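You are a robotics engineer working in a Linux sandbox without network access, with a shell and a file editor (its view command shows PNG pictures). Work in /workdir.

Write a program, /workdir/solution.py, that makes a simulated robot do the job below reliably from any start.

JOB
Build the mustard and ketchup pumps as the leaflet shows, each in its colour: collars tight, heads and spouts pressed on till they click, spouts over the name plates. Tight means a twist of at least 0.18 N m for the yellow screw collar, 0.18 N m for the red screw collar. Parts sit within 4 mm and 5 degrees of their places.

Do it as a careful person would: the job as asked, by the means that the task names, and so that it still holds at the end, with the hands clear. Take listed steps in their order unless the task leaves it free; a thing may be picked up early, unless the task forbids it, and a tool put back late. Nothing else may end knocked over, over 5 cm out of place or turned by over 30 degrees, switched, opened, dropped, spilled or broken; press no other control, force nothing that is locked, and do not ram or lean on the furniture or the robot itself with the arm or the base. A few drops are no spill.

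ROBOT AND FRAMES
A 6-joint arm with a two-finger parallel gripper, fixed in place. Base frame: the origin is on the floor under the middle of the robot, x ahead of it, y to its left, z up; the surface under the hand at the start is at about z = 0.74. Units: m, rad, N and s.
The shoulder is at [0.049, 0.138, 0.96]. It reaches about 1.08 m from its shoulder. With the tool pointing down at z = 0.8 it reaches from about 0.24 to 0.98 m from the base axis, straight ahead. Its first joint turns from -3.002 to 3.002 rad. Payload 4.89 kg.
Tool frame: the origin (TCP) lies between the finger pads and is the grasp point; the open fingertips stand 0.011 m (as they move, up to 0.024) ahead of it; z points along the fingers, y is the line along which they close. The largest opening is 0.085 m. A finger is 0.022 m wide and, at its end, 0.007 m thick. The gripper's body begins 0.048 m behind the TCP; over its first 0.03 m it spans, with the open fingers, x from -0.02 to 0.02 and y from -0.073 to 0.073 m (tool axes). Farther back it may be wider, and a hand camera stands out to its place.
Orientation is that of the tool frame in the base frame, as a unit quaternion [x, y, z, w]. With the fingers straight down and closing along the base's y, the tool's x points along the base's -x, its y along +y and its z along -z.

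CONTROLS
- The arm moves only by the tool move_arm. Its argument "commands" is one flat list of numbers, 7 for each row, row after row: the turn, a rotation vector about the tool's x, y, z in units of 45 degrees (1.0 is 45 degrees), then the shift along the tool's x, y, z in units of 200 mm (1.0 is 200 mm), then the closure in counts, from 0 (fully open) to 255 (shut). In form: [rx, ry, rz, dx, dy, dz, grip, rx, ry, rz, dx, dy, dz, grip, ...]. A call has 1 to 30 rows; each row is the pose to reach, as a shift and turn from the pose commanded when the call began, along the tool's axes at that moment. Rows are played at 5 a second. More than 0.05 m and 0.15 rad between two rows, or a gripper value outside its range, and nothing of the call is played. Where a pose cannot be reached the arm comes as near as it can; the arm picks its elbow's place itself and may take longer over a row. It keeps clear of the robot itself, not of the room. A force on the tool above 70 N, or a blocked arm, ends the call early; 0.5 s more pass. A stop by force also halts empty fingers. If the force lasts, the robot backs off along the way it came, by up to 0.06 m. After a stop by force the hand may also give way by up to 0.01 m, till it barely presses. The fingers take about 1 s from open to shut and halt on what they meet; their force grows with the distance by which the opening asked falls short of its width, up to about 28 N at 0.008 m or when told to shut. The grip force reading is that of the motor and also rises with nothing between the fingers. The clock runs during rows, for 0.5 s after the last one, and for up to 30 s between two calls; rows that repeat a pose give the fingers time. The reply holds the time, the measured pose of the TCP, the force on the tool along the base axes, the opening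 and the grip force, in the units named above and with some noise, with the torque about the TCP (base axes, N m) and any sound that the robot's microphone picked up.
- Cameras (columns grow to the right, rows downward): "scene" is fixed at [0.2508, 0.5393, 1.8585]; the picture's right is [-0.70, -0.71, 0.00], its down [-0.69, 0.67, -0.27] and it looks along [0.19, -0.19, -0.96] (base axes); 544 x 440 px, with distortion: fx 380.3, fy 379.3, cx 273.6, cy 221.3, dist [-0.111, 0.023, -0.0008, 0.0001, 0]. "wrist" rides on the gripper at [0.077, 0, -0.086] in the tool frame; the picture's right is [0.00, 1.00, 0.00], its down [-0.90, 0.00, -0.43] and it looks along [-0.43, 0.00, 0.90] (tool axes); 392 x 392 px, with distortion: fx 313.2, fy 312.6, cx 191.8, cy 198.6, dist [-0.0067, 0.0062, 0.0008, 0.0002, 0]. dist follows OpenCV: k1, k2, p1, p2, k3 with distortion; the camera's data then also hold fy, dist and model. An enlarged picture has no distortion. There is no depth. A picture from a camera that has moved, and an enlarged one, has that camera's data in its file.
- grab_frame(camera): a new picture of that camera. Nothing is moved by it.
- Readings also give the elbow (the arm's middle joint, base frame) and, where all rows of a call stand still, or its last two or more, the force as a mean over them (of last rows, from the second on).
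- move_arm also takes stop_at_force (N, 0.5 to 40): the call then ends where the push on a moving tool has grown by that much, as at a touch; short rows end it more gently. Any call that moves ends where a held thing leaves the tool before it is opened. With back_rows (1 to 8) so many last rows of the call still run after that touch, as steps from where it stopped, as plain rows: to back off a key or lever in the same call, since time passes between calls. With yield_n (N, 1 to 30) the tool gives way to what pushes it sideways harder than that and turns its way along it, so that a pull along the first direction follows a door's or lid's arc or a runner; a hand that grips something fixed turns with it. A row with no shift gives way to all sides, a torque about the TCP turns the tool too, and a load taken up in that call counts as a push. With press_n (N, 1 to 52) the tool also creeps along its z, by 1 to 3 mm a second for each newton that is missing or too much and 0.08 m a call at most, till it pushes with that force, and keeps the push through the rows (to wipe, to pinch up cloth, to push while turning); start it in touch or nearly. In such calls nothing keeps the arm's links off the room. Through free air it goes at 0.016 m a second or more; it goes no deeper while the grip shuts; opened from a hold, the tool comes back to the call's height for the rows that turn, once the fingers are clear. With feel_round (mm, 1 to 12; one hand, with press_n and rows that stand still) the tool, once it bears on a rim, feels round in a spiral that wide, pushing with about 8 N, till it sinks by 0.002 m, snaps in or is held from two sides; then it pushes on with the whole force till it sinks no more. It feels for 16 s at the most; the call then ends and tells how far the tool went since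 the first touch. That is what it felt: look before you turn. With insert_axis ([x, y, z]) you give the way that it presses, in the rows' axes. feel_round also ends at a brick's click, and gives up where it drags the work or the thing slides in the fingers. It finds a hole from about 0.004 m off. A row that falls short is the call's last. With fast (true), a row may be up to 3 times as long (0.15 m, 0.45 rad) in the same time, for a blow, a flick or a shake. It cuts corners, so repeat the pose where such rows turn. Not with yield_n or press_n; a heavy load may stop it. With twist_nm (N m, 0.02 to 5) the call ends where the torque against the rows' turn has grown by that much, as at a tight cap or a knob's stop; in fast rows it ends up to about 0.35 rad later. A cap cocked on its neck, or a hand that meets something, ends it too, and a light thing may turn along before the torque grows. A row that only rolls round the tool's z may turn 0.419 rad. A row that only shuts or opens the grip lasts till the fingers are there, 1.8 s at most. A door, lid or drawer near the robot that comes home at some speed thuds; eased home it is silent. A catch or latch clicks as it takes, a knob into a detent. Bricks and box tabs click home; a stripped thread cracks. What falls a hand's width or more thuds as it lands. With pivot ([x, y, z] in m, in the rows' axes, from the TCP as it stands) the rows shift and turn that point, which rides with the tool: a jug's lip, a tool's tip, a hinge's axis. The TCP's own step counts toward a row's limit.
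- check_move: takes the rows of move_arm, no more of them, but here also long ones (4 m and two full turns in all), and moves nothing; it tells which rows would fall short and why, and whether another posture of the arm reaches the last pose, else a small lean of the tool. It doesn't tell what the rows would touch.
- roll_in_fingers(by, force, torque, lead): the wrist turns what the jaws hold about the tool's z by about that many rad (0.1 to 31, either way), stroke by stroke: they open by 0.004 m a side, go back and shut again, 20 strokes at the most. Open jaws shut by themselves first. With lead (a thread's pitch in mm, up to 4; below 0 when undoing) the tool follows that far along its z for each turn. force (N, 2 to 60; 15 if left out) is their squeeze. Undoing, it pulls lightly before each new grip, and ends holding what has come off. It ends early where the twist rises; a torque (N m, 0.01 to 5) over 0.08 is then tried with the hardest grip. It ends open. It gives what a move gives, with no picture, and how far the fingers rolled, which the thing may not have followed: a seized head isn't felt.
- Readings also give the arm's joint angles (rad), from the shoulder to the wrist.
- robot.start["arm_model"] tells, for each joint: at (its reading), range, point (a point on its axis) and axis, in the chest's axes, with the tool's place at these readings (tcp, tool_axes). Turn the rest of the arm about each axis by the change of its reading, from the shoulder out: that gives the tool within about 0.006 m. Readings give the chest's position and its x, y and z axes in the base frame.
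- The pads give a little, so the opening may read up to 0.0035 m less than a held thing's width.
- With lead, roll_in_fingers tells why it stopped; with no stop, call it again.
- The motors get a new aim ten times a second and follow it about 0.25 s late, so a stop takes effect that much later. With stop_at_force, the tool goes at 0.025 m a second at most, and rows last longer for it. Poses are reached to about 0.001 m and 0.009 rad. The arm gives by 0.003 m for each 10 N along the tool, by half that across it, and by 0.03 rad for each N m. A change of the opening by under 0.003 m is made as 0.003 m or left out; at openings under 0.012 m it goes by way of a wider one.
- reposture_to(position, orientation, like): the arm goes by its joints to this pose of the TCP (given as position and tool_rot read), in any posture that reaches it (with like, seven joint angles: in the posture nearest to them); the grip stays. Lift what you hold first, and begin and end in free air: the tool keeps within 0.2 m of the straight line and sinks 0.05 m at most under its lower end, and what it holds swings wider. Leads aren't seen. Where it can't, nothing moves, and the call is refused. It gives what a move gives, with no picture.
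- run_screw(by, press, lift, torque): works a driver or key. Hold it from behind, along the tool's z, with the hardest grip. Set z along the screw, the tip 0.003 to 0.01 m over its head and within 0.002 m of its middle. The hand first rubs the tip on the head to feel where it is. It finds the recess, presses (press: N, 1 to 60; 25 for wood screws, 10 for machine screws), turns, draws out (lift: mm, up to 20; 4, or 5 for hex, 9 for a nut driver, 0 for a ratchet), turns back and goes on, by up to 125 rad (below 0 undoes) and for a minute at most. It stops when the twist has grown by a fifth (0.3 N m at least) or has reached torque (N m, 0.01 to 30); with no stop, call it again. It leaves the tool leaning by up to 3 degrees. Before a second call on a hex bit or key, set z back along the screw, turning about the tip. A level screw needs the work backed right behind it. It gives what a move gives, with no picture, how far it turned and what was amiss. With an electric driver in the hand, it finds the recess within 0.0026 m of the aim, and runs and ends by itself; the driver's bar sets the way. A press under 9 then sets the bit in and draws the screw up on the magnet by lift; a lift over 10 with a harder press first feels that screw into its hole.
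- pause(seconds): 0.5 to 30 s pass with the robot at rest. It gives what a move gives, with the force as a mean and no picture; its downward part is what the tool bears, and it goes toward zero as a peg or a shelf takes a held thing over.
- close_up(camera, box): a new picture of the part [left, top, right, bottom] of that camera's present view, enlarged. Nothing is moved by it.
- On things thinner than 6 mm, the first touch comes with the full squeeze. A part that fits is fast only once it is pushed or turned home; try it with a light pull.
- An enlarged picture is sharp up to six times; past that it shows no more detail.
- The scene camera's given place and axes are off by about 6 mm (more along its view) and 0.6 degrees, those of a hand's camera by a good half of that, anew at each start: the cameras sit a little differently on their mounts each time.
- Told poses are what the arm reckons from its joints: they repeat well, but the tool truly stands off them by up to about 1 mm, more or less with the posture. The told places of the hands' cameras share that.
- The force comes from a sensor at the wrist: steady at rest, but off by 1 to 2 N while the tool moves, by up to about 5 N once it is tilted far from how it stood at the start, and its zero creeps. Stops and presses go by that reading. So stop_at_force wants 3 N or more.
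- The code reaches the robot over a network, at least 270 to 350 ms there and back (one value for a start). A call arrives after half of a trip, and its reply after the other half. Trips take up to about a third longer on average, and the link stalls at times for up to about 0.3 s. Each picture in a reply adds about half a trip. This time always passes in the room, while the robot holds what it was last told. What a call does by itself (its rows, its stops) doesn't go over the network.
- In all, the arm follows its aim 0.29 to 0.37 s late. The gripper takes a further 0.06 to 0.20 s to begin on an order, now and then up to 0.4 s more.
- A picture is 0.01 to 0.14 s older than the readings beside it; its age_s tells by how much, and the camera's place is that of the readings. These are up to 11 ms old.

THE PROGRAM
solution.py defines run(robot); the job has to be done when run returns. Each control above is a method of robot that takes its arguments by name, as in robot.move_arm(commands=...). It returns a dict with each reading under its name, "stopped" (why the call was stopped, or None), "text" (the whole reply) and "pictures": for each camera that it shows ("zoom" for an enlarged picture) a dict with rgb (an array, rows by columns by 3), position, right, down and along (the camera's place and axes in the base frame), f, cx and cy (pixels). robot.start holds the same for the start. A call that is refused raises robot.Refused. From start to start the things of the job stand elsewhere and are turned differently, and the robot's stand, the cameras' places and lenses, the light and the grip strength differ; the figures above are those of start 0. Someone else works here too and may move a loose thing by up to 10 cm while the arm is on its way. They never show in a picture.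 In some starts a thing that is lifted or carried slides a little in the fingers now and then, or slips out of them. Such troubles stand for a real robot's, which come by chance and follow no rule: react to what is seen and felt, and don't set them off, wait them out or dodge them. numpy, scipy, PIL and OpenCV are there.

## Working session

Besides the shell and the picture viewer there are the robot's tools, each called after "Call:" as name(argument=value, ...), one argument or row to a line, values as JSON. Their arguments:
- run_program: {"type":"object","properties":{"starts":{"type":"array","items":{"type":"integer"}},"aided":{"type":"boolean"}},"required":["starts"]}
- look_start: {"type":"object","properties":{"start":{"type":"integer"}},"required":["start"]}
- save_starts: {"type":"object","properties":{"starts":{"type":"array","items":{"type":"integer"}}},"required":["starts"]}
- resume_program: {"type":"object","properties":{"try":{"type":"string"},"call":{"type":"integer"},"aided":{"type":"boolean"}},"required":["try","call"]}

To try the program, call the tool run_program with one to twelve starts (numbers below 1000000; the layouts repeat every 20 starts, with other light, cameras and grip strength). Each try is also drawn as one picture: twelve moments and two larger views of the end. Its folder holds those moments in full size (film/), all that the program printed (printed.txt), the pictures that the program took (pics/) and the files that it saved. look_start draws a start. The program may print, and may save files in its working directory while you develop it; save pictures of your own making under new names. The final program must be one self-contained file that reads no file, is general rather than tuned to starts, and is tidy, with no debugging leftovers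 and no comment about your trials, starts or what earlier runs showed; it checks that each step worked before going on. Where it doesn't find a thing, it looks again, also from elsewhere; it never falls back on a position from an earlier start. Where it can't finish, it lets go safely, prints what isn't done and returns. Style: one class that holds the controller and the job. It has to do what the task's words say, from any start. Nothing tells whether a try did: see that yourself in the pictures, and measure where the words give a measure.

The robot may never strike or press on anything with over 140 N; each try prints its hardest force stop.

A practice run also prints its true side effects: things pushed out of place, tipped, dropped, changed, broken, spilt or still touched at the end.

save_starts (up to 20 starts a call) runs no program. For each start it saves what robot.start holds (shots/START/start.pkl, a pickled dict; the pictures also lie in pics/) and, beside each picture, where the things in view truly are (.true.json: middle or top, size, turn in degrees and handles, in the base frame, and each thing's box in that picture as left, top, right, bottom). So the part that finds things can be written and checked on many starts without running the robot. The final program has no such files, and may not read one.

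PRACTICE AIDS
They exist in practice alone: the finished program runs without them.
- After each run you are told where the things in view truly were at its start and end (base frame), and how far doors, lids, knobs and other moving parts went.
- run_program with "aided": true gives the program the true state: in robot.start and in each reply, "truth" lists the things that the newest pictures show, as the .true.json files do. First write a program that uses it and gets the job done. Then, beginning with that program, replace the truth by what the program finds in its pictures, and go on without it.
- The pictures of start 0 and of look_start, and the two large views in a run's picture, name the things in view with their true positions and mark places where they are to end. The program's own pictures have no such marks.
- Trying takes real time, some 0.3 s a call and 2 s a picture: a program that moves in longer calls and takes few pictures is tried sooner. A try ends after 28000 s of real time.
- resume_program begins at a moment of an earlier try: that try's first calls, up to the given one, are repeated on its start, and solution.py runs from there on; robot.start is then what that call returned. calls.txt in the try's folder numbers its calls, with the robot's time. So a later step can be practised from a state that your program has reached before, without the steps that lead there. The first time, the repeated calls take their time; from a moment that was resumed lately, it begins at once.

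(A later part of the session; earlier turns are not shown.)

```bash
cd /workdir && sed -n 270,520p src/d_job.py; cat src/z_dev.py; cat build.sh
```

```text
                           if self.on_table((x, y), 0.1) and 0.45 < np.hypot(x - SHOULDER[0], y) < 0.75])
        room = np.min([distance_to(SHAPES[thing.kind].solids, thing.pose, places)
                       for thing in self.others(part)], axis=0)
        merit = room.clip(max=0.16) - 0.1 * np.linalg.norm(places - part.pose[:3, 3], axis=1)
        rest = resting(part.kind, turn)
        for x, y, _ in places[np.argsort(-merit)[:6]]:
            poses = pose((x, y, 0)) @ ALL_ROUND @ rest
            tools = poses @ hold.tool
            room = np.min([self.clearance(frames, hold.width + 14 * MM, close_to=[part])
                           for frames in (tools, backed(tools, 0.08), lifted(tools, 0.05))], axis=0)
            cost = self.effort(tools, room)
            if cost.min() < np.inf:
                return poses[cost.argmin()]
        return None

    # ------------------------------------------------------------------------------ the job

    def pick(self, part, hold):
        """Takes a part and lifts it clear."""
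        self.set_grip(hold.width + hold.spare)
        self.travel(backed(part.pose @ hold.tool, 0.09))
        self.move(backed(part.pose @ hold.tool, 0.05))
        self.confirm(part, self.photo())
        if self.move(part.pose @ hold.tool, force=8)['stopped']:
            part.lost = True
            raise RuntimeError(f'the fingers met something at the {part.kind}')
        self.confirm(part, self.photo(part), shift=1.5)
        if np.linalg.norm((self.tool - part.pose @ hold.tool)[:3, 3]) > 1.2 * MM:
            self.move(part.pose @ hold.tool, force=8)
        self.set_grip(0)
        if abs(self.opening - hold.width + 1 * MM) > 4 * MM:
            self.set_grip(hold.width + hold.spare)
            part.lost = True
            raise RuntimeError(f'the fingers did not close on the {part.kind}')
        self.held, self.hold = part, hold
        hold.as_taken, hold.origin = hold.tool, part.pose
        self.move(lifted(self.tool, 0.045))

    def measure_hold(self, view, enough=0.52):
        """Finds how the part sits in the fingers, allowing for more slide till the match is enough."""
        part = self.held
        pivot = self.tool.copy()
        pivot[:3, 3] = carried(part.pose, self.hold.centre[None])[0]
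        fits = []
        for spread in ((1.5, 0.7, 1.5, 0.7, 2, 2), (5, 1, 5, 1, 8, 2), (8, 1, 8, 3, 16, 3)):
            part.pose = self.tool @ inverse(self.hold.as_taken)
            fits.append((self.fit(part, [view], spread, pivot) - 0.03 * len(fits), part.pose))
            if fits[-1][0] > enough:
                break
        match, frame = max(fits, key=lambda fit: fit[0])
        if match < 0.33:
            raise RuntimeError(f'the {part.kind} is not seen in the fingers')
        part.pose, self.hold.tool = frame, inverse(frame) @ self.tool

    def insert(self, colour, offset, enough):
        """Brings the held part over its seat and lowers it; tells whether it went in.

        A spout that was taken lying is not pressed home yet: it is aimed with a fresh grip first.
        """
        part, plan = self.held, STEPS[self.held.kind]
        parent = self.pumps[colour][plan.parent]
        cost, yaw = self.landing(part, self.hold, colour)
        if cost == np.inf:
            raise RuntimeError(f'there is no room to put the {part.kind} in')

        def over_seat(height):
            return pose((*offset, height)) @ self.seat(part.kind, colour) @ yawed(yaw) @ self.hold.tool

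        self.travel(backed(over_seat(plan.stroke), 0.06))
        view = self.photo(part, parent)
        self.measure_hold(view, enough)
        self.confirm(parent, view, shift=1.5, strict=False)
        self.settle(over_seat(plan.stroke))
        self.clicked = False
        self.move(over_seat(-4 * MM), force=8)
        self.move(self.tool)
        if part.pose[2, 3] > plan.seat + plan.slack:
            self.move(over_seat(plan.stroke))
            return False
        if plan.click and not self.hold.for_now:
            for force in (26, 38):
                if not self.clicked:
                    self.move(over_seat(-16 * MM), force=force)
            self.move(self.tool)
        part.clicked = self.clicked
        return True

    def release(self):
        self.held = None
        self.set_grip(self.hold.width + min(self.hold.spare, 14 * MM))
        self.back_off(0.08)

    def lower_to(self, place):
        """Brings the held part down to a pose; tells whether it got there."""
        tool = place @ self.hold.tool
        self.travel(lifted(tool, 0.045))
        self.move(lifted(tool, -8 * MM), force=6)
        return self.tool[2, 3] < tool[2, 3] + 10 * MM

    def put_back(self):
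        """Puts the held part back where it was taken, or else on a clear part of the table."""
        part = self.held
        if not self.lower_to(self.hold.origin):
            self.move(lifted(self.tool, 0.03))
            for turn in (pose(turn=turn_of(part.pose)), pose(turn=45 * DEG * self.hold.tool[:3, 1])):
                if (place := self.free_place(part, self.hold, turn)) is not None:
                    self.lower_to(place)
                    break
            part.lost = True
        self.release()

    def shift(self, part):
        """Moves a part that cannot go straight to its seat into the open, as upright as it can be.

        Where the part cannot be taken at all, it is a neighbour in the way that is moved.
        """
        holds = self.holds_for(part)
        for incline in (*SHIFT_INCLINES.get(part.kind, (0, 90)), None):
            if incline is None:
                options = [(hold, pose(turn=turn_of(part.pose))) for hold in holds]
            else:
                options = [(hold, pose(turn=angle * DEG * hold.tool[:3, 1])) for hold in holds
                           for angle in {incline, -incline} if abs(hold.tool[2, 1]) < 0.5]
            options = [(hold.cost + (tilt / (30 * DEG)) ** 2, hold, turn) for hold, turn in options
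                       if (tilt := angle_between((turn @ hold.tool)[:3, 2], -UP)) < STEEPEST]
            for _, hold, turn in sorted(options, key=lambda option: option[0])[:60]:
                if (place := self.free_place(part, hold, turn)) is not None:
                    self.pick(part, hold)
                    self.measure_hold(self.photo(part))
                    self.lower_to(place)
                    self.release()
                    part.lost = place[2, 2] < 0.99
                    return
        for other in sorted(self.others(part, *self.built()), key=lambda other: self.gap(part, other)):
            if other.kind in STEPS and other.kind not in BLOCK_HOLES and self.holds_for(other):
                other.lost = True
                in_the_way = len(self.holds_for(part)) > len(holds)
                other.lost = False
                if in_the_way:
                    return self.shift(other)
        raise RuntimeError(f'the {part.kind} cannot be reached')

    def fit_part(self, part, hold, colour):
        """Takes a part from where it is, puts it in its place and looks how it sits."""
        self.pick(part, hold)
        offsets = [(0, 0)] + [(size * np.cos(angle), size * np.sin(angle))
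                              for size in (1.5 * MM, 3 * MM) for angle in np.arange(4) * np.pi / 2]
        if not any(self.insert(colour, offset, enough) for offset in offsets for enough in (0.52, 0.36)):
            raise RuntimeError(f'the {part.kind} did not go in')
        self.release()
        if not STEPS[part.kind].click:
            part.pose[2, 3] = min(part.pose[2, 3], STEPS[part.kind].seat + 1 * MM)
        self.confirm(part, self.photo(part), shift=0.8, rise=2.5)

    def tighten(self, collar, colour):
        """Screws a collar down; tells whether it is tight."""
        point, width, depth, closings = GRIPS['collar'][0]
        neck = self.seat('barrel', colour)
        neck[2, 3] = collar.pose[2, 3] + point[2] * MM - depth * MM + finger_reach(width * MM)
        tools = neck @ closings @ DOWNWARD
        near = [collar, *self.pumps[colour].values()]
        room = np.min([self.clearance(tools @ yawed(turn), 66 * MM, close_to=near)
                       for turn in np.linspace(0, 2.6, 8)], axis=0)
        cost = self.effort(tools, room) + 10 * (arm_at(tools).roll > 0.2)
        if cost.min() == np.inf:
            raise RuntimeError('there is no room to turn the collar')
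        tool = tools[cost.argmin()]
        self.set_grip(64 * MM)
        self.travel(backed(tool, 0.06))
        self.move(tool, force=8)
        self.settle(tool)
        reply = self.note(self.robot.roll_in_fingers(by=16, force=15, torque=TIGHT_TWIST, lead=THREAD_PITCH))
        self.aim = self.tool
        self.back_off(0.08)
        collar.pose[2, 3] = TIGHT_COLLAR_SEAT + 2 * MM
        self.confirm(collar, self.photo(collar), shift=0.8, rise=2.5)
        return 'rose to the torque' in reply['text'] and collar.pose[2, 3] < TIGHT_COLLAR_SEAT + 3.5 * MM

    def recover(self):
        """After a trouble: puts back what is held, or draws the empty hand back a little."""
        if self.held:
            self.put_back()
        elif self.tool[2, 3] < TABLE + 0.2:
            self.back_off(0.05)

    def advance(self, kind, colour):
        """Does the next thing that a step needs, and notes the step as done when it is."""
        if any(thing.lost for thing in self.built()):
            self.search_stand()
            return
        for thing in self.things:
            if thing.lost:
                self.search(thing)
        if (kind, colour) not in self.chosen:
            loose = [thing for thing in self.others(*self.chosen.values())
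                     if thing.kind == kind and thing.colour in (None, colour)]
            self.chosen[kind, colour] = max(loose, key=lambda thing: thing.pose[1, 3])
        part = self.chosen[kind, colour]
        if not self.in_place(part, colour):
            if hold := self.choose_hold(part, colour):
                self.fit_part(part, hold, colour)
            else:
                self.shift(part)
        if self.in_place(part, colour) and (kind != 'collar' or self.tighten(part, colour)):
            self.pumps[colour][kind] = part

    def steps_left(self):
        return [(kind, colour) for kind in STEPS for colour in COLOURS if kind not in self.pumps[colour]]

    def build(self):
        """Works through the leaflet, taking a step up again after whatever goes wrong."""
        rounds, troubled = Counter(), False
        while left := self.steps_left():
            kind, colour = left[0]
            rounds[kind, colour] += 1
            if rounds[kind, colour] > MOST_ROUNDS:
                raise RuntimeError(f'the {colour} {kind} could not be fitted')
            try:
                if troubled:
                    self.recover()
                troubled = False
                self.advance(kind, colour)
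            except (RuntimeError, self.robot.Refused) as trouble:
                print(f'{colour} {kind}: {trouble}')
                troubled = True

    def clear_hand(self):
        """Lowers what is still held till it rests, lets go and lifts the hand clear."""
        if self.held:
            self.move(lifted(self.tool, TABLE - self.tool[2, 3]), force=6)
            self.release()
        self.move(self.raised(self.tool, TABLE + 0.3))

    def run(self):
        troubles = (RuntimeError, LookupError, self.robot.Refused)
        try:
            self.survey()
            self.build()
            print('Both pumps are built.')
        except troubles as trouble:
            left = ', '.join(f'{colour} {kind}' for kind, colour in self.steps_left())
            print(f'Stopped: {trouble}. Not done: {left}.')
        try:
            self.clear_hand()
        except troubles as trouble:
            print(f'The hand could not be lifted clear: {trouble}.')


def run(robot):
    PumpBuilder(robot).run()


# ======== development logger (not part of the final program)
import pickle, time, traceback, os
np.set_printoptions(precision=2, suppress=True, linewidth=200)
def _vec(M): return np.r_[M[:3, 3] * 1000, turn_of(M) / DEG]
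def _tpose(t):
    T = pose((t['centre'][0], t['centre'][1], t['foot_top_z'][0]), (0, 0, t['yaw'] * DEG))
    return T @ pose((0, 0.024, 0)) if 'spout' in t['name'] else T
class _Spy:
    def __init__(s, robot, log): s.r = robot; s.start = robot.start; s.Refused = robot.Refused; s.n = 0; s.t = 0; s.truth = robot.start.get('truth', []); s.log = log; s.seen = {}
    def __getattr__(s, name):
        def call(**kw):
            s.n += 1; r = getattr(s.r, name)(**kw); s.t = r.get('t', s.t); s.last = r
            if r.get('truth'):
                s.truth = r['truth']
                for t in s.truth: s.seen[(t['name'], round(t['centre'][0], 2), round(t['centre'][1], 2))] = t
            if name == 'roll_in_fingers': s.log('   roll', r['text'].replace('\n', ' | ')[-900:])
            elif r.get('stopped') or r.get('heard') or 'out of reach' in r.get('text', ''):
                s.log('   reply', name, 'stopped:', (r.get('stopped') or '')[:60], 'heard:', r.get('heard'), 'F', r.get('contact_force'), 'p', r.get('position'), 'w', r.get('grip_width'), [l for l in r['text'].split('\n') if 'out of reach' in l] or '')
            return r
        return call
class Dev(PumpBuilder):
    def __init__(s, robot):
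        s.f = open('log.txt', 'w'); s.t0 = time.time(); s.rec = []; s.pics = []; s.quiet = 0
        super().__init__(_Spy(robot, s.log))
    def log(s, *a): print(f'[{s.robot.n} {s.robot.t:.0f}s {time.time() - s.t0:.0f}r]', *a, file=s.f, flush=True)
    def view_from(s, p):
        v = super().view_from(p); v.id = len(s.pics)
        s.pics.append(dict(pic={**p, 'rgb': cv2.imencode('.png', p['rgb'])[1]}, tool=s.tool, opening=s.opening, truth=s.robot.truth, call=s.robot.n)); return v
    def err(s, t, L=None):
        L = [u for u in (L or s.robot.truth) if u['name'].endswith(t.kind) and (t.colour is None or u['name'].startswith(t.colour))]
        if not L: return ''
        c = s.middle(t); u = min(L, key=lambda u: np.linalg.norm(u['centre'] - c)); p = np.degrees(SHAPES[t.kind].period) or 1e-6
        return f"truth_err {(c - u['centre']) * 1000} yaw {(np.degrees(yaw_of(t.pose)) - u['yaw'] + p / 2) % p - p / 2:.1f} tilt {angle_between(t.pose[:3, 2], UP) / DEG:.1f}/{u['tilt']}"
    def fit(s, t, views, spread, pivot=None, *kw):
        b = t.pose.copy(); m = super().fit(t, views, spread, pivot, *kw)
        if not s.quiet:
            ax = np.eye(3) if pivot is None else pivot[:3, :3]; o = b[:3, 3] if pivot is None else pivot[:3, 3]; D = t.pose @ inverse(b)
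            s.log(f'  fit {t.kind} v{views[0].id} m={m:.2f} paint={s.paint_match(t, views):.2f}', 'hand' if t is s.held else '', 'd', (carried(D, o[None])[0] - o) @ ax * 1000, turn_of(D) @ ax / DEG, s.err(t), _vec(s.mount_error) if kw else '')
            s.rec.append(dict(kind=t.kind, colour=t.colour, before=b, after=t.pose.copy(), views=[v.id for v in views], spread=spread, pivot=pivot, match=m, mount=s.mount_error.copy(), white=s.white, things=[(o.kind, o.colour, o.pose.copy()) for o in s.others(t)]))
        return m
    def quietly(s, f, *a, **kw):
        s.quiet += 1
        try: return f(*a, **kw)
        finally: s.quiet -= 1
    def desc(s, t):
        return f"{t.merit:.2f}/{getattr(t, 'match', 0):.2f} at {(s.middle(t) * 1000).round().astype(int).tolist()} inc {angle_between(t.pose[:3, 2], UP) / DEG:.0f}"
    def find(s, kind, colour, views, *a):
        r = s.quietly(super().find, kind, colour, views, *a)
        s.log(' detect', kind, colour, len(views), r and f'[{r[0].merit:.2f}] ' + '; '.join(s.desc(t) for t in r[:3]) + ' ' + s.err(r[0], list(s.robot.seen.values()))); return r
    def weigh(s, guesses, views, spread):
        n = len(guesses); r = s.quietly(super().weigh, guesses, views, spread)
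        s.log(' weigh', n, guesses and guesses[0].kind, views and f'v{views[0].id}', '; '.join(s.desc(t) for t in r[:4]), r and s.err(r[0], list(s.robot.seen.values()))); return r
    def search_at(s, part, place):
        n = len(s.pics); s.rec.append(dict(kind=part.kind, colour=part.colour, search=place, before=part.pose.copy(), views=[n], match=0, mount=s.mount_error.copy(), white=s.white, table=s.table, things=[(o.kind, o.colour, o.pose.copy()) for o in s.others()])); rec = s.rec[-1]
        r = super().search_at(part, place); rec['after'] = part.pose.copy(); rec['views'] = list(range(n, len(s.pics))) or [n]
        s.log('NOTE search_at', part.kind, place.round(2), r, s.desc(part), s.err(part)); return r
    def calibrate(s, stand): super().calibrate(stand); s.log(' white', s.white)
    def shift(s, part): s.log('NOTE shift', part.kind); super().shift(part)
    def advance(s, *a):
        s.log('STEP', *a)
        try: return super().advance(*a)
        except Exception: s.log('TROUBLE', traceback.format_exc().strip().split('\n')[-1]); raise
    def pick(s, part, h):
        T = part.pose @ h.tool
        s.log(f' hold cost {h.cost:.2f} centre', h.centre * 1000, f'yaw {yaw_of(h.tool) / DEG:.0f} spare {h.spare * 1000:.0f} tilt {angle_between(T[:3, 2], -UP) / DEG:.0f} roll {arm_at(T[None]).roll[0]:.2f} at', T[:3, 3].round(3).tolist()); super().pick(part, h)
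    def lower_to(s, place): s.log(' set_down', place[:3, 3]); return super().lower_to(place)
    def insert(s, colour, offset, enough):
        p = s.held; r = super().insert(colour, offset, enough); s.log(' insert', r, np.array(offset) * 1000, f'dz {(p.pose[2, 3] - STEPS[p.kind].seat) * 1000:.1f} w {s.opening * 1000:.1f}'); return r
def run(robot):
    d = Dev(robot)
    try: d.run()
    except Exception: d.log(traceback.format_exc()); print(traceback.format_exc()[-600:])
    finally: d.log('END'); pickle.dump(dict(pics=d.pics, rec=d.rec), open('rec.pkl', 'wb'))
cd /workdir; cat src/a_head.py src/b_see.py src/c_move.py src/d_job.py > final.py
if [ "$1" = final ]; then cp final.py solution.py; else cat final.py src/z_dev.py > solution.py; fi
python3 -m pyflakes final.py 2>/dev/null; python3 -c "import ast;ast.parse(open('/workdir/solution.py').read())"; wc -l final.py
```

```bash
cd /workdir && cat ex11.py; echo ------; cat ex12.py; echo -----; cat rv.py; cat ed.py; cat lg.py; cat plantest.py
```

```text
class Ex(Dev):
    """practice experiment: lays each part down in an awkward way first"""
    def lay(s, part, incline, ok=lambda h: True):
        holds = [h for h in s.holds_for(part) if ok(h)]
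        options = [(hold, pose(turn=angle * DEG * hold.tool[:3, 1])) for hold in holds for angle in {incline, -incline} if abs(hold.tool[2, 1]) < 0.5]
        options = [(hold.cost + (tilt / (30 * DEG)) ** 2, hold, turn) for hold, turn in options if (tilt := angle_between((turn @ hold.tool)[:3, 2], -UP)) < STEEPEST]
        for _, hold, turn in sorted(options, key=lambda option: option[0])[:60]:
            if (place := s.free_place(part, hold, turn)) is not None:
                s.log('NOTE lay', part.kind, incline); s.pick(part, hold); s.measure_hold(s.photo(part)); s.set_down(place); part.lost = True; s.search(part); return
        s.log('NOTE cannot lay')
    def steps_left(s): return [(k, c) for k, c in super().steps_left() if c == s.only]
    def advance(s, kind, colour):
        if (kind, colour) not in s.chosen:
            for t in s.things:
                if t.lost: s.search(t)
            part = s.chosen[kind, colour] = max([t for t in s.others(*s.built()) if t.kind == kind and t.colour in (None, colour)], key=lambda t: t.pose[1, 3])
            if kind == 'well': s.lay(part, 75, lambda h: h.width < .005)
            if kind in ('barrel', 'plunger', 'spout'): s.lay(part, 50)
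            if kind in ('collar', 'plate'):
                s.lay(part, 90)
                if part.pose[2, 2] > -.9: s.lay(part, 170)
        super().advance(kind, colour)
def run(robot):
    d = Ex(robot); d.only = COLOURS[int(robot.start['pictures']['scene']['rgb'].sum()) % 2]
    try: d.run()
    except Exception: d.log(traceback.format_exc()); print(traceback.format_exc()[-600:])
    finally: d.log('END'); pickle.dump(dict(pics=d.pics, rec=d.rec), open('rec.pkl', 'wb'))
------
class Ex(Dev):
    """practice experiment: lying well (pinch, drag), spout yaw"""
    def lay(s, part, incline, ok=lambda h: True):
        holds = [h for h in s.holds_for(part) if ok(h)]
        options = [(hold, pose(turn=angle * DEG * hold.tool[:3, 1])) for hold in holds for angle in {incline, -incline} if abs(hold.tool[2, 1]) < 0.5]
        options = [(hold.cost + (tilt / (30 * DEG)) ** 2, hold, turn) for hold, turn in options if (tilt := angle_between((turn @ hold.tool)[:3, 2], -UP)) < STEEPEST]
        for _, hold, turn in sorted(options, key=lambda option: option[0])[:60]:
            if (place := s.free_place(part, hold, turn)) is not None:
                s.log('NOTE lay', part.kind, incline); s.pick(part, hold); s.measure_hold(s.photo(part)); s.lower_to(place); s.release(); part.lost = True; s.search(part); return
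        s.log('NOTE cannot lay')
    def steps_left(s): return [(k, c) for k, c in super().steps_left() if k in ('well', 'plate', 'spout')]
    def tr(s, part, tag):
        s.photo(); L = [u for u in s.robot.truth if u['name'].endswith(part.kind)]
        u = min(L, key=lambda u: np.linalg.norm(u['centre'] - s.middle(part))) if L else None
        s.log('NOTE', tag, u and (u['centre'], u['yaw'], u['tilt']), [t['yaw'] for t in s.robot.truth if t['name'].endswith('plate') or t['name'].endswith('stand')], 'tool', _vec(s.tool)[:3], round(yaw_of(s.tool) / DEG, 1))
    def drag_test(s, part):
        s.set_grip(WIDEST); mid = s.middle(part); a = np.arctan2(part.pose[1, 2], part.pose[0, 2]) + np.pi / 4
        tools = np.array([pose((mid[0], mid[1], TABLE + .056 + .011), (0, 0, a + k * np.pi / 2)) @ DOWNWARD for k in range(4)]); T = tools[np.abs(arm_at(tools).roll).argmin()]
        s.travel(lifted(T, .03)); s.move(lifted(T, -.006), force=4); s.tr(part, 'touch')
        for f, d, turn in ((4, .03, 0), (10, -.03, 0), (4, 0, 45), (12, 0, -45), (25, 0, 30)):
            s.play(np.array([s.tool] * 5), press_n=f); T = s.tool; s.aim = s.tool
            r = s.play(np.array([pose((0, d * k, 0)) @ T @ yawed(turn * DEG * k) for k in np.linspace(0, 1, 13)[1:]]), press_n=f); s.aim = s.tool
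            s.tr(part, f'drag {f} {d} {turn} F {r["contact_force"]} M {r["wrist_torque"]}')
        s.move(lifted(s.tool, .05)); part.lost = True
    def move(s, goal, force=None):
        if force == 26: s.tr(s.held, 'in hole')
        r = super().move(goal, force)
        if force == 26: s.tr(s.held, 'pressed')
        return r
    def advance(s, kind, colour):
        if (kind, colour) not in s.chosen:
            for t in s.things:
                if t.lost: s.search(t)
            part = s.chosen[kind, colour] = max([t for t in s.others(*s.chosen.values()) if t.kind == kind and t.colour in (None, colour)], key=lambda t: t.pose[1, 3])
            if (kind, colour) == ('well', 'yellow'):
                s.lay(part, 70, lambda h: h.width < .005)
                if abs(part.pose[2, 0]) > .9: s.drag_test(part)
            if (kind, colour) == ('spout', 'red'): GRIPS['spout'][:3] = []
        super().advance(kind, colour); part = s.chosen[kind, colour]
        if kind == 'spout' and kind in s.pumps[colour]:
            s.tr(part, 'released'); h = s.holds_for(part)[0]; s.set_grip(h.width + h.spare); T = part.pose @ h.tool; s.travel(backed(T, .06)); s.move(T, force=8); s.set_grip(0); s.tr(part, 'gripped')
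            for k in (0, 4):
                r = s.play(np.array([part.pose @ yawed(a * DEG) @ h.tool for a in (k + 1, k + 2, k + 3, k + 4, k + 4)])); s.tr(part, f"twist {k + 4} {r['wrist_torque']}")
            s.set_grip(h.width + 14 * MM); s.move(backed(s.tool, .08)); s.tr(part, 'after twist')
def run(robot):
    d = Ex(robot)
    try: d.run()
    except Exception: d.log(traceback.format_exc()); print(traceback.format_exc()[-600:])
    finally: d.log('END'); pickle.dump(dict(pics=d.pics, rec=d.rec), open('rec.pkl', 'wb'))
-----
# replay helper: load a run's record and draw fits
import pickle,sys
exec(open('/workdir/final.py').read())
from PIL import Image
np.set_printoptions(precision=2,suppress=True,linewidth=200)
class Rec:
    def __init__(s,run):
        s.R=pickle.load(open(f'/workdir/runs/{run}/rec.pkl','rb')); s.b=PumpBuilder(SimpleNamespace(start=pickle.load(open('/workdir/shots/0/start.pkl','rb'))))
    def view(s,i):
        p=s.R['pics'][i]; s.b.tool=p['tool']; s.b.opening=p['opening']; v=s.b.view_from({**p['pic'],'rgb':cv2.imdecode(p['pic']['rgb'],1)}); v.rgb=cv2.imdecode(p['pic']['rgb'],1); return v
    def fitrec(s,i,kind=None):
        r=[r for r in s.R['rec'] if r['views'][0]==i and kind in(None,r['kind'])][0]; b=s.b
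        b.mount_error=r['mount']; b.white=r.get('white',b.white); b.table=r.get('table',b.table); b.things=[thing_at(k,c,T) for k,c,T in r['things']]
        t=thing_at(r['kind'],r['colour'],r['after']); b.things.append(t); return r,t
    def draw(s,v,things,size=600,spots=True,crop=True):
        b=s.b; P=np.vstack([b.project(v,carried(t.pose,SHAPES[t.kind].skin)) for t in things]).clip(0,v.rgb.shape[0]-1); c=(P.min(0)+P.max(0))/2; h=(P.max(0)-P.min(0)).max()*.6+5
        if not crop: h=v.rgb.shape[0]/2; c=np.array([h,h])
        k=size/2/h; M=np.array([[k,0,size/2-k*c[0]],[0,k,size/2-k*c[1]]]); im=cv2.warpAffine(v.rgb,M,(size,size),flags=cv2.INTER_CUBIC)
        def dots(p,col):
            for q in b.project(v,p)@M[:,:2].T+M[:,2]: cv2.circle(im,(int(q[0]),int(q[1])),1,col,-1)
        for t in things:
            p,_=b.contour(t,b.camera_of(v)[:3,3]); dots(p[b.visible(t,v,p)],(255,0,255))
            if spots:
                for ch,p in b.spots(t).items():
                    p=p[b.visible(t,v,p)]
                    if len(p): ok=b.sample(v,v.paint,p)[:,ch]>.5; dots(p[ok],(0,255,0)); dots(p[~ok],(0,0,255))
        return im
def save(ims,name,cols=3):
    ims=ims+[0*ims[0]]*(-len(ims)%cols); Image.fromarray(np.vstack([np.hstack(ims[i:i+cols]) for i in range(0,len(ims),cols)])).save(f'/workdir/v/{name}.png')
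def sub(f,a,b,n=1):
    s=open(f).read(); assert s.count(a)>=1,(f,a); open(f,'w').write(s.replace(a,b,n))
def between(f,a,z,b):
    """replace from a up to (not including) z"""
    s=open(f).read(); i=s.index(a); j=s.index(z,i+1); open(f,'w').write(s[:i]+b+s[j:])
A,B,C,D,Z='src/a_head.py','src/b_see.py','src/c_move.py','src/d_job.py','src/z_dev.py'
import sys,re,glob
# brief view of the logs of a run: troubles, rolls, weak fits, large truth errors
for f in sorted(glob.glob(f'runs/{sys.argv[1]}_start*/log.txt')):
    print('==',f); step=''
    for l in open(f):
        l=l.rstrip()
        if 'STEP' in l: step=l.split('STEP')[1]
        show='TROUBLE' in l or 'END' in l or 'roll t' in l or 'Traceback' in l or 'insert False' in l or 'set_down' in l or 'NOTE' in l or 'thud' in l or 'crack' in l or 'out of reach' in l
        m=re.search(r'fit (\w+) v\d+ m=([\d.]+) paint=([\d.]+)',l)
        if m and m[1]!='leaflet' and (float(m[2])<0.52 or float(m[3])<0.4): show=True
        e=re.search(r'truth_err \[([^\]]*)\]',l)
        if e and m and m[1]!='leaflet' and max(abs(float(x)) for x in e[1].split())>3.2: show=True
        d=re.search(r'hand d \[([^\]]*)\] \[([^\]]*)\]',l)
        if d and (max(abs(float(x)) for x in d[1].split())>2.5 or max(abs(float(x)) for x in d[2].split())>2): show=True
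        m=re.search(r'detect (\w+) \w+ \d+ \[([\d.]*)',l)
        if m and (l.endswith('None') or float(m[2])<0.15): show=True
        if 'roll t' in l: l=l.split('roll t')[0]+' roll '+' | '.join(x for x in l.split(' | ') if re.search('torque|stopped|roll|heard',x) and 'tool_rot' not in x)[-260:]
        if show: print(step,l[:int(sys.argv[2]) if len(sys.argv)>2 else 200])
# offline: plan every step of the 20 layouts from the true places, with a fake robot
import sys,time,pickle,json
exec(open('final.py').read())
from base import ik
np.set_printoptions(precision=2,suppress=True,linewidth=200)
def tpose(t):
    T=pose((t['centre'][0],t['centre'][1],t['foot_top_z'][0]),(0,0,t['yaw']*DEG))
    return T@pose((0,0.024,0)) if 'spout' in t['name'] else T
class Fake(PumpBuilder):
    def play(s,poses,**o):
        assert arm_at(poses).in_reach.all(),'unreachable'
        steps=inverse(np.concatenate([s.tool[None],poses[:-1]]))@poses
        assert np.linalg.norm(turn_of(steps),axis=1).max()<0.15 and np.linalg.norm(steps[:,:3,3],axis=1).max()<0.05 and len(poses)<=30
        s.rows+=len(poses); s.calls+=1
        s.tool=s.aim=poses[-1]; s.opening=s.aperture or s.w
        if s.held: s.held.pose=s.tool@inverse(s.hold.tool)
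        return dict(stopped=None)
    def photo(s,*a): return 1
    def steps_left(s): return [(k,c) for k,c in super().steps_left() if any(t.kind==k and t.colour in(None,c) for t in s.things)]
    def confirm(s,*a,**k): return True
    def measure_hold(s,*v): pass
    def pick(s,p,h):
        s.w=h.width; T=p.pose@h.tool
        s.out+=f' {p.kind[:4]}:{angle_between(T[:3,2],-UP)/DEG:.0f}°'+('*' if h.centre[1] else '')+(f'y{yaw_of(h.tool)/DEG:.0f}z{h.tool[2,3]*1000:.0f}' if p.kind=='spout' else '')+(f'({h.cost:.1f})' if h.cost>3 else ''); super().pick(p,h)
    def tighten(s,c,col): c.pose[2,3]=TIGHT_COLLAR_SEAT; return True
    def shift(s,p): s.out+=' SHIFT-'+p.kind; super().shift(p)
    def move(s,goal,force=None):
        if force and s.held:
            z=STEPS[s.held.kind].seat if (goal@inverse(s.hold.tool))[2,3]>TABLE-.005 else TABLE
            goal=lifted(goal,max(0,z-(goal@inverse(s.hold.tool))[2,3])); s.clicked=True
        return super().move(goal,force)
for S in map(int,sys.argv[1:]):
    d=pickle.load(open(f'shots/{S}/start.pkl','rb')); b=Fake(SimpleNamespace(start=d,Refused=KeyError)); b.rows=b.calls=0; b.out=''; th={}
    for c in ('scene','wrist'):
        for t in json.load(open(f'shots/{S}/pics/000_{c}.true.json'))['things']: th[(t['name'],tuple(t['centre']))]=t
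    def add(k,c,T): b.things.append(thing_at(k,c,T)); return b.things[-1]
    for t in th.values():
        k=t['name'].split()[-1]; c=t['name'].split()[0]; c=c if c in COLOURS else None
        if k!='block': add(k,c,tpose(t))
        if k=='plunger': add('block',None,lifted(tpose(t),-0.006))
    st=[t for t in b.things if t.kind=='stand'][0]
    if not any(t.kind=='leaflet' for t in b.things): add('leaflet',None,pose(({13:.991,1:.893,2:.899,7:1.083,8:1.045,11:1.039,17:.926,19:1.034}.get(S,max(.88,st.pose[0,3]+.27)),{1:.113}.get(S,st.pose[1,3]-.02),TABLE),(0,0,-np.pi/2)))
    b.table=np.float32([[.28,-.4],[1.1,-.4],[1.1,.8],[.28,.8]])
    for p in b.pumps.values(): p['stand']=st
    t0=time.time(); th=b.things; b.things=[]; b.move(b.raised(b.tool,TABLE+.36)); n=len(b.sweep(0)); b.things=th
    try:
        b.build()
    except Exception as e: b.out+=' FAIL '+repr(e)
    print(S,n,b.calls,b.rows,f'{time.time()-t0:.0f}s',b.out,flush=True)
```

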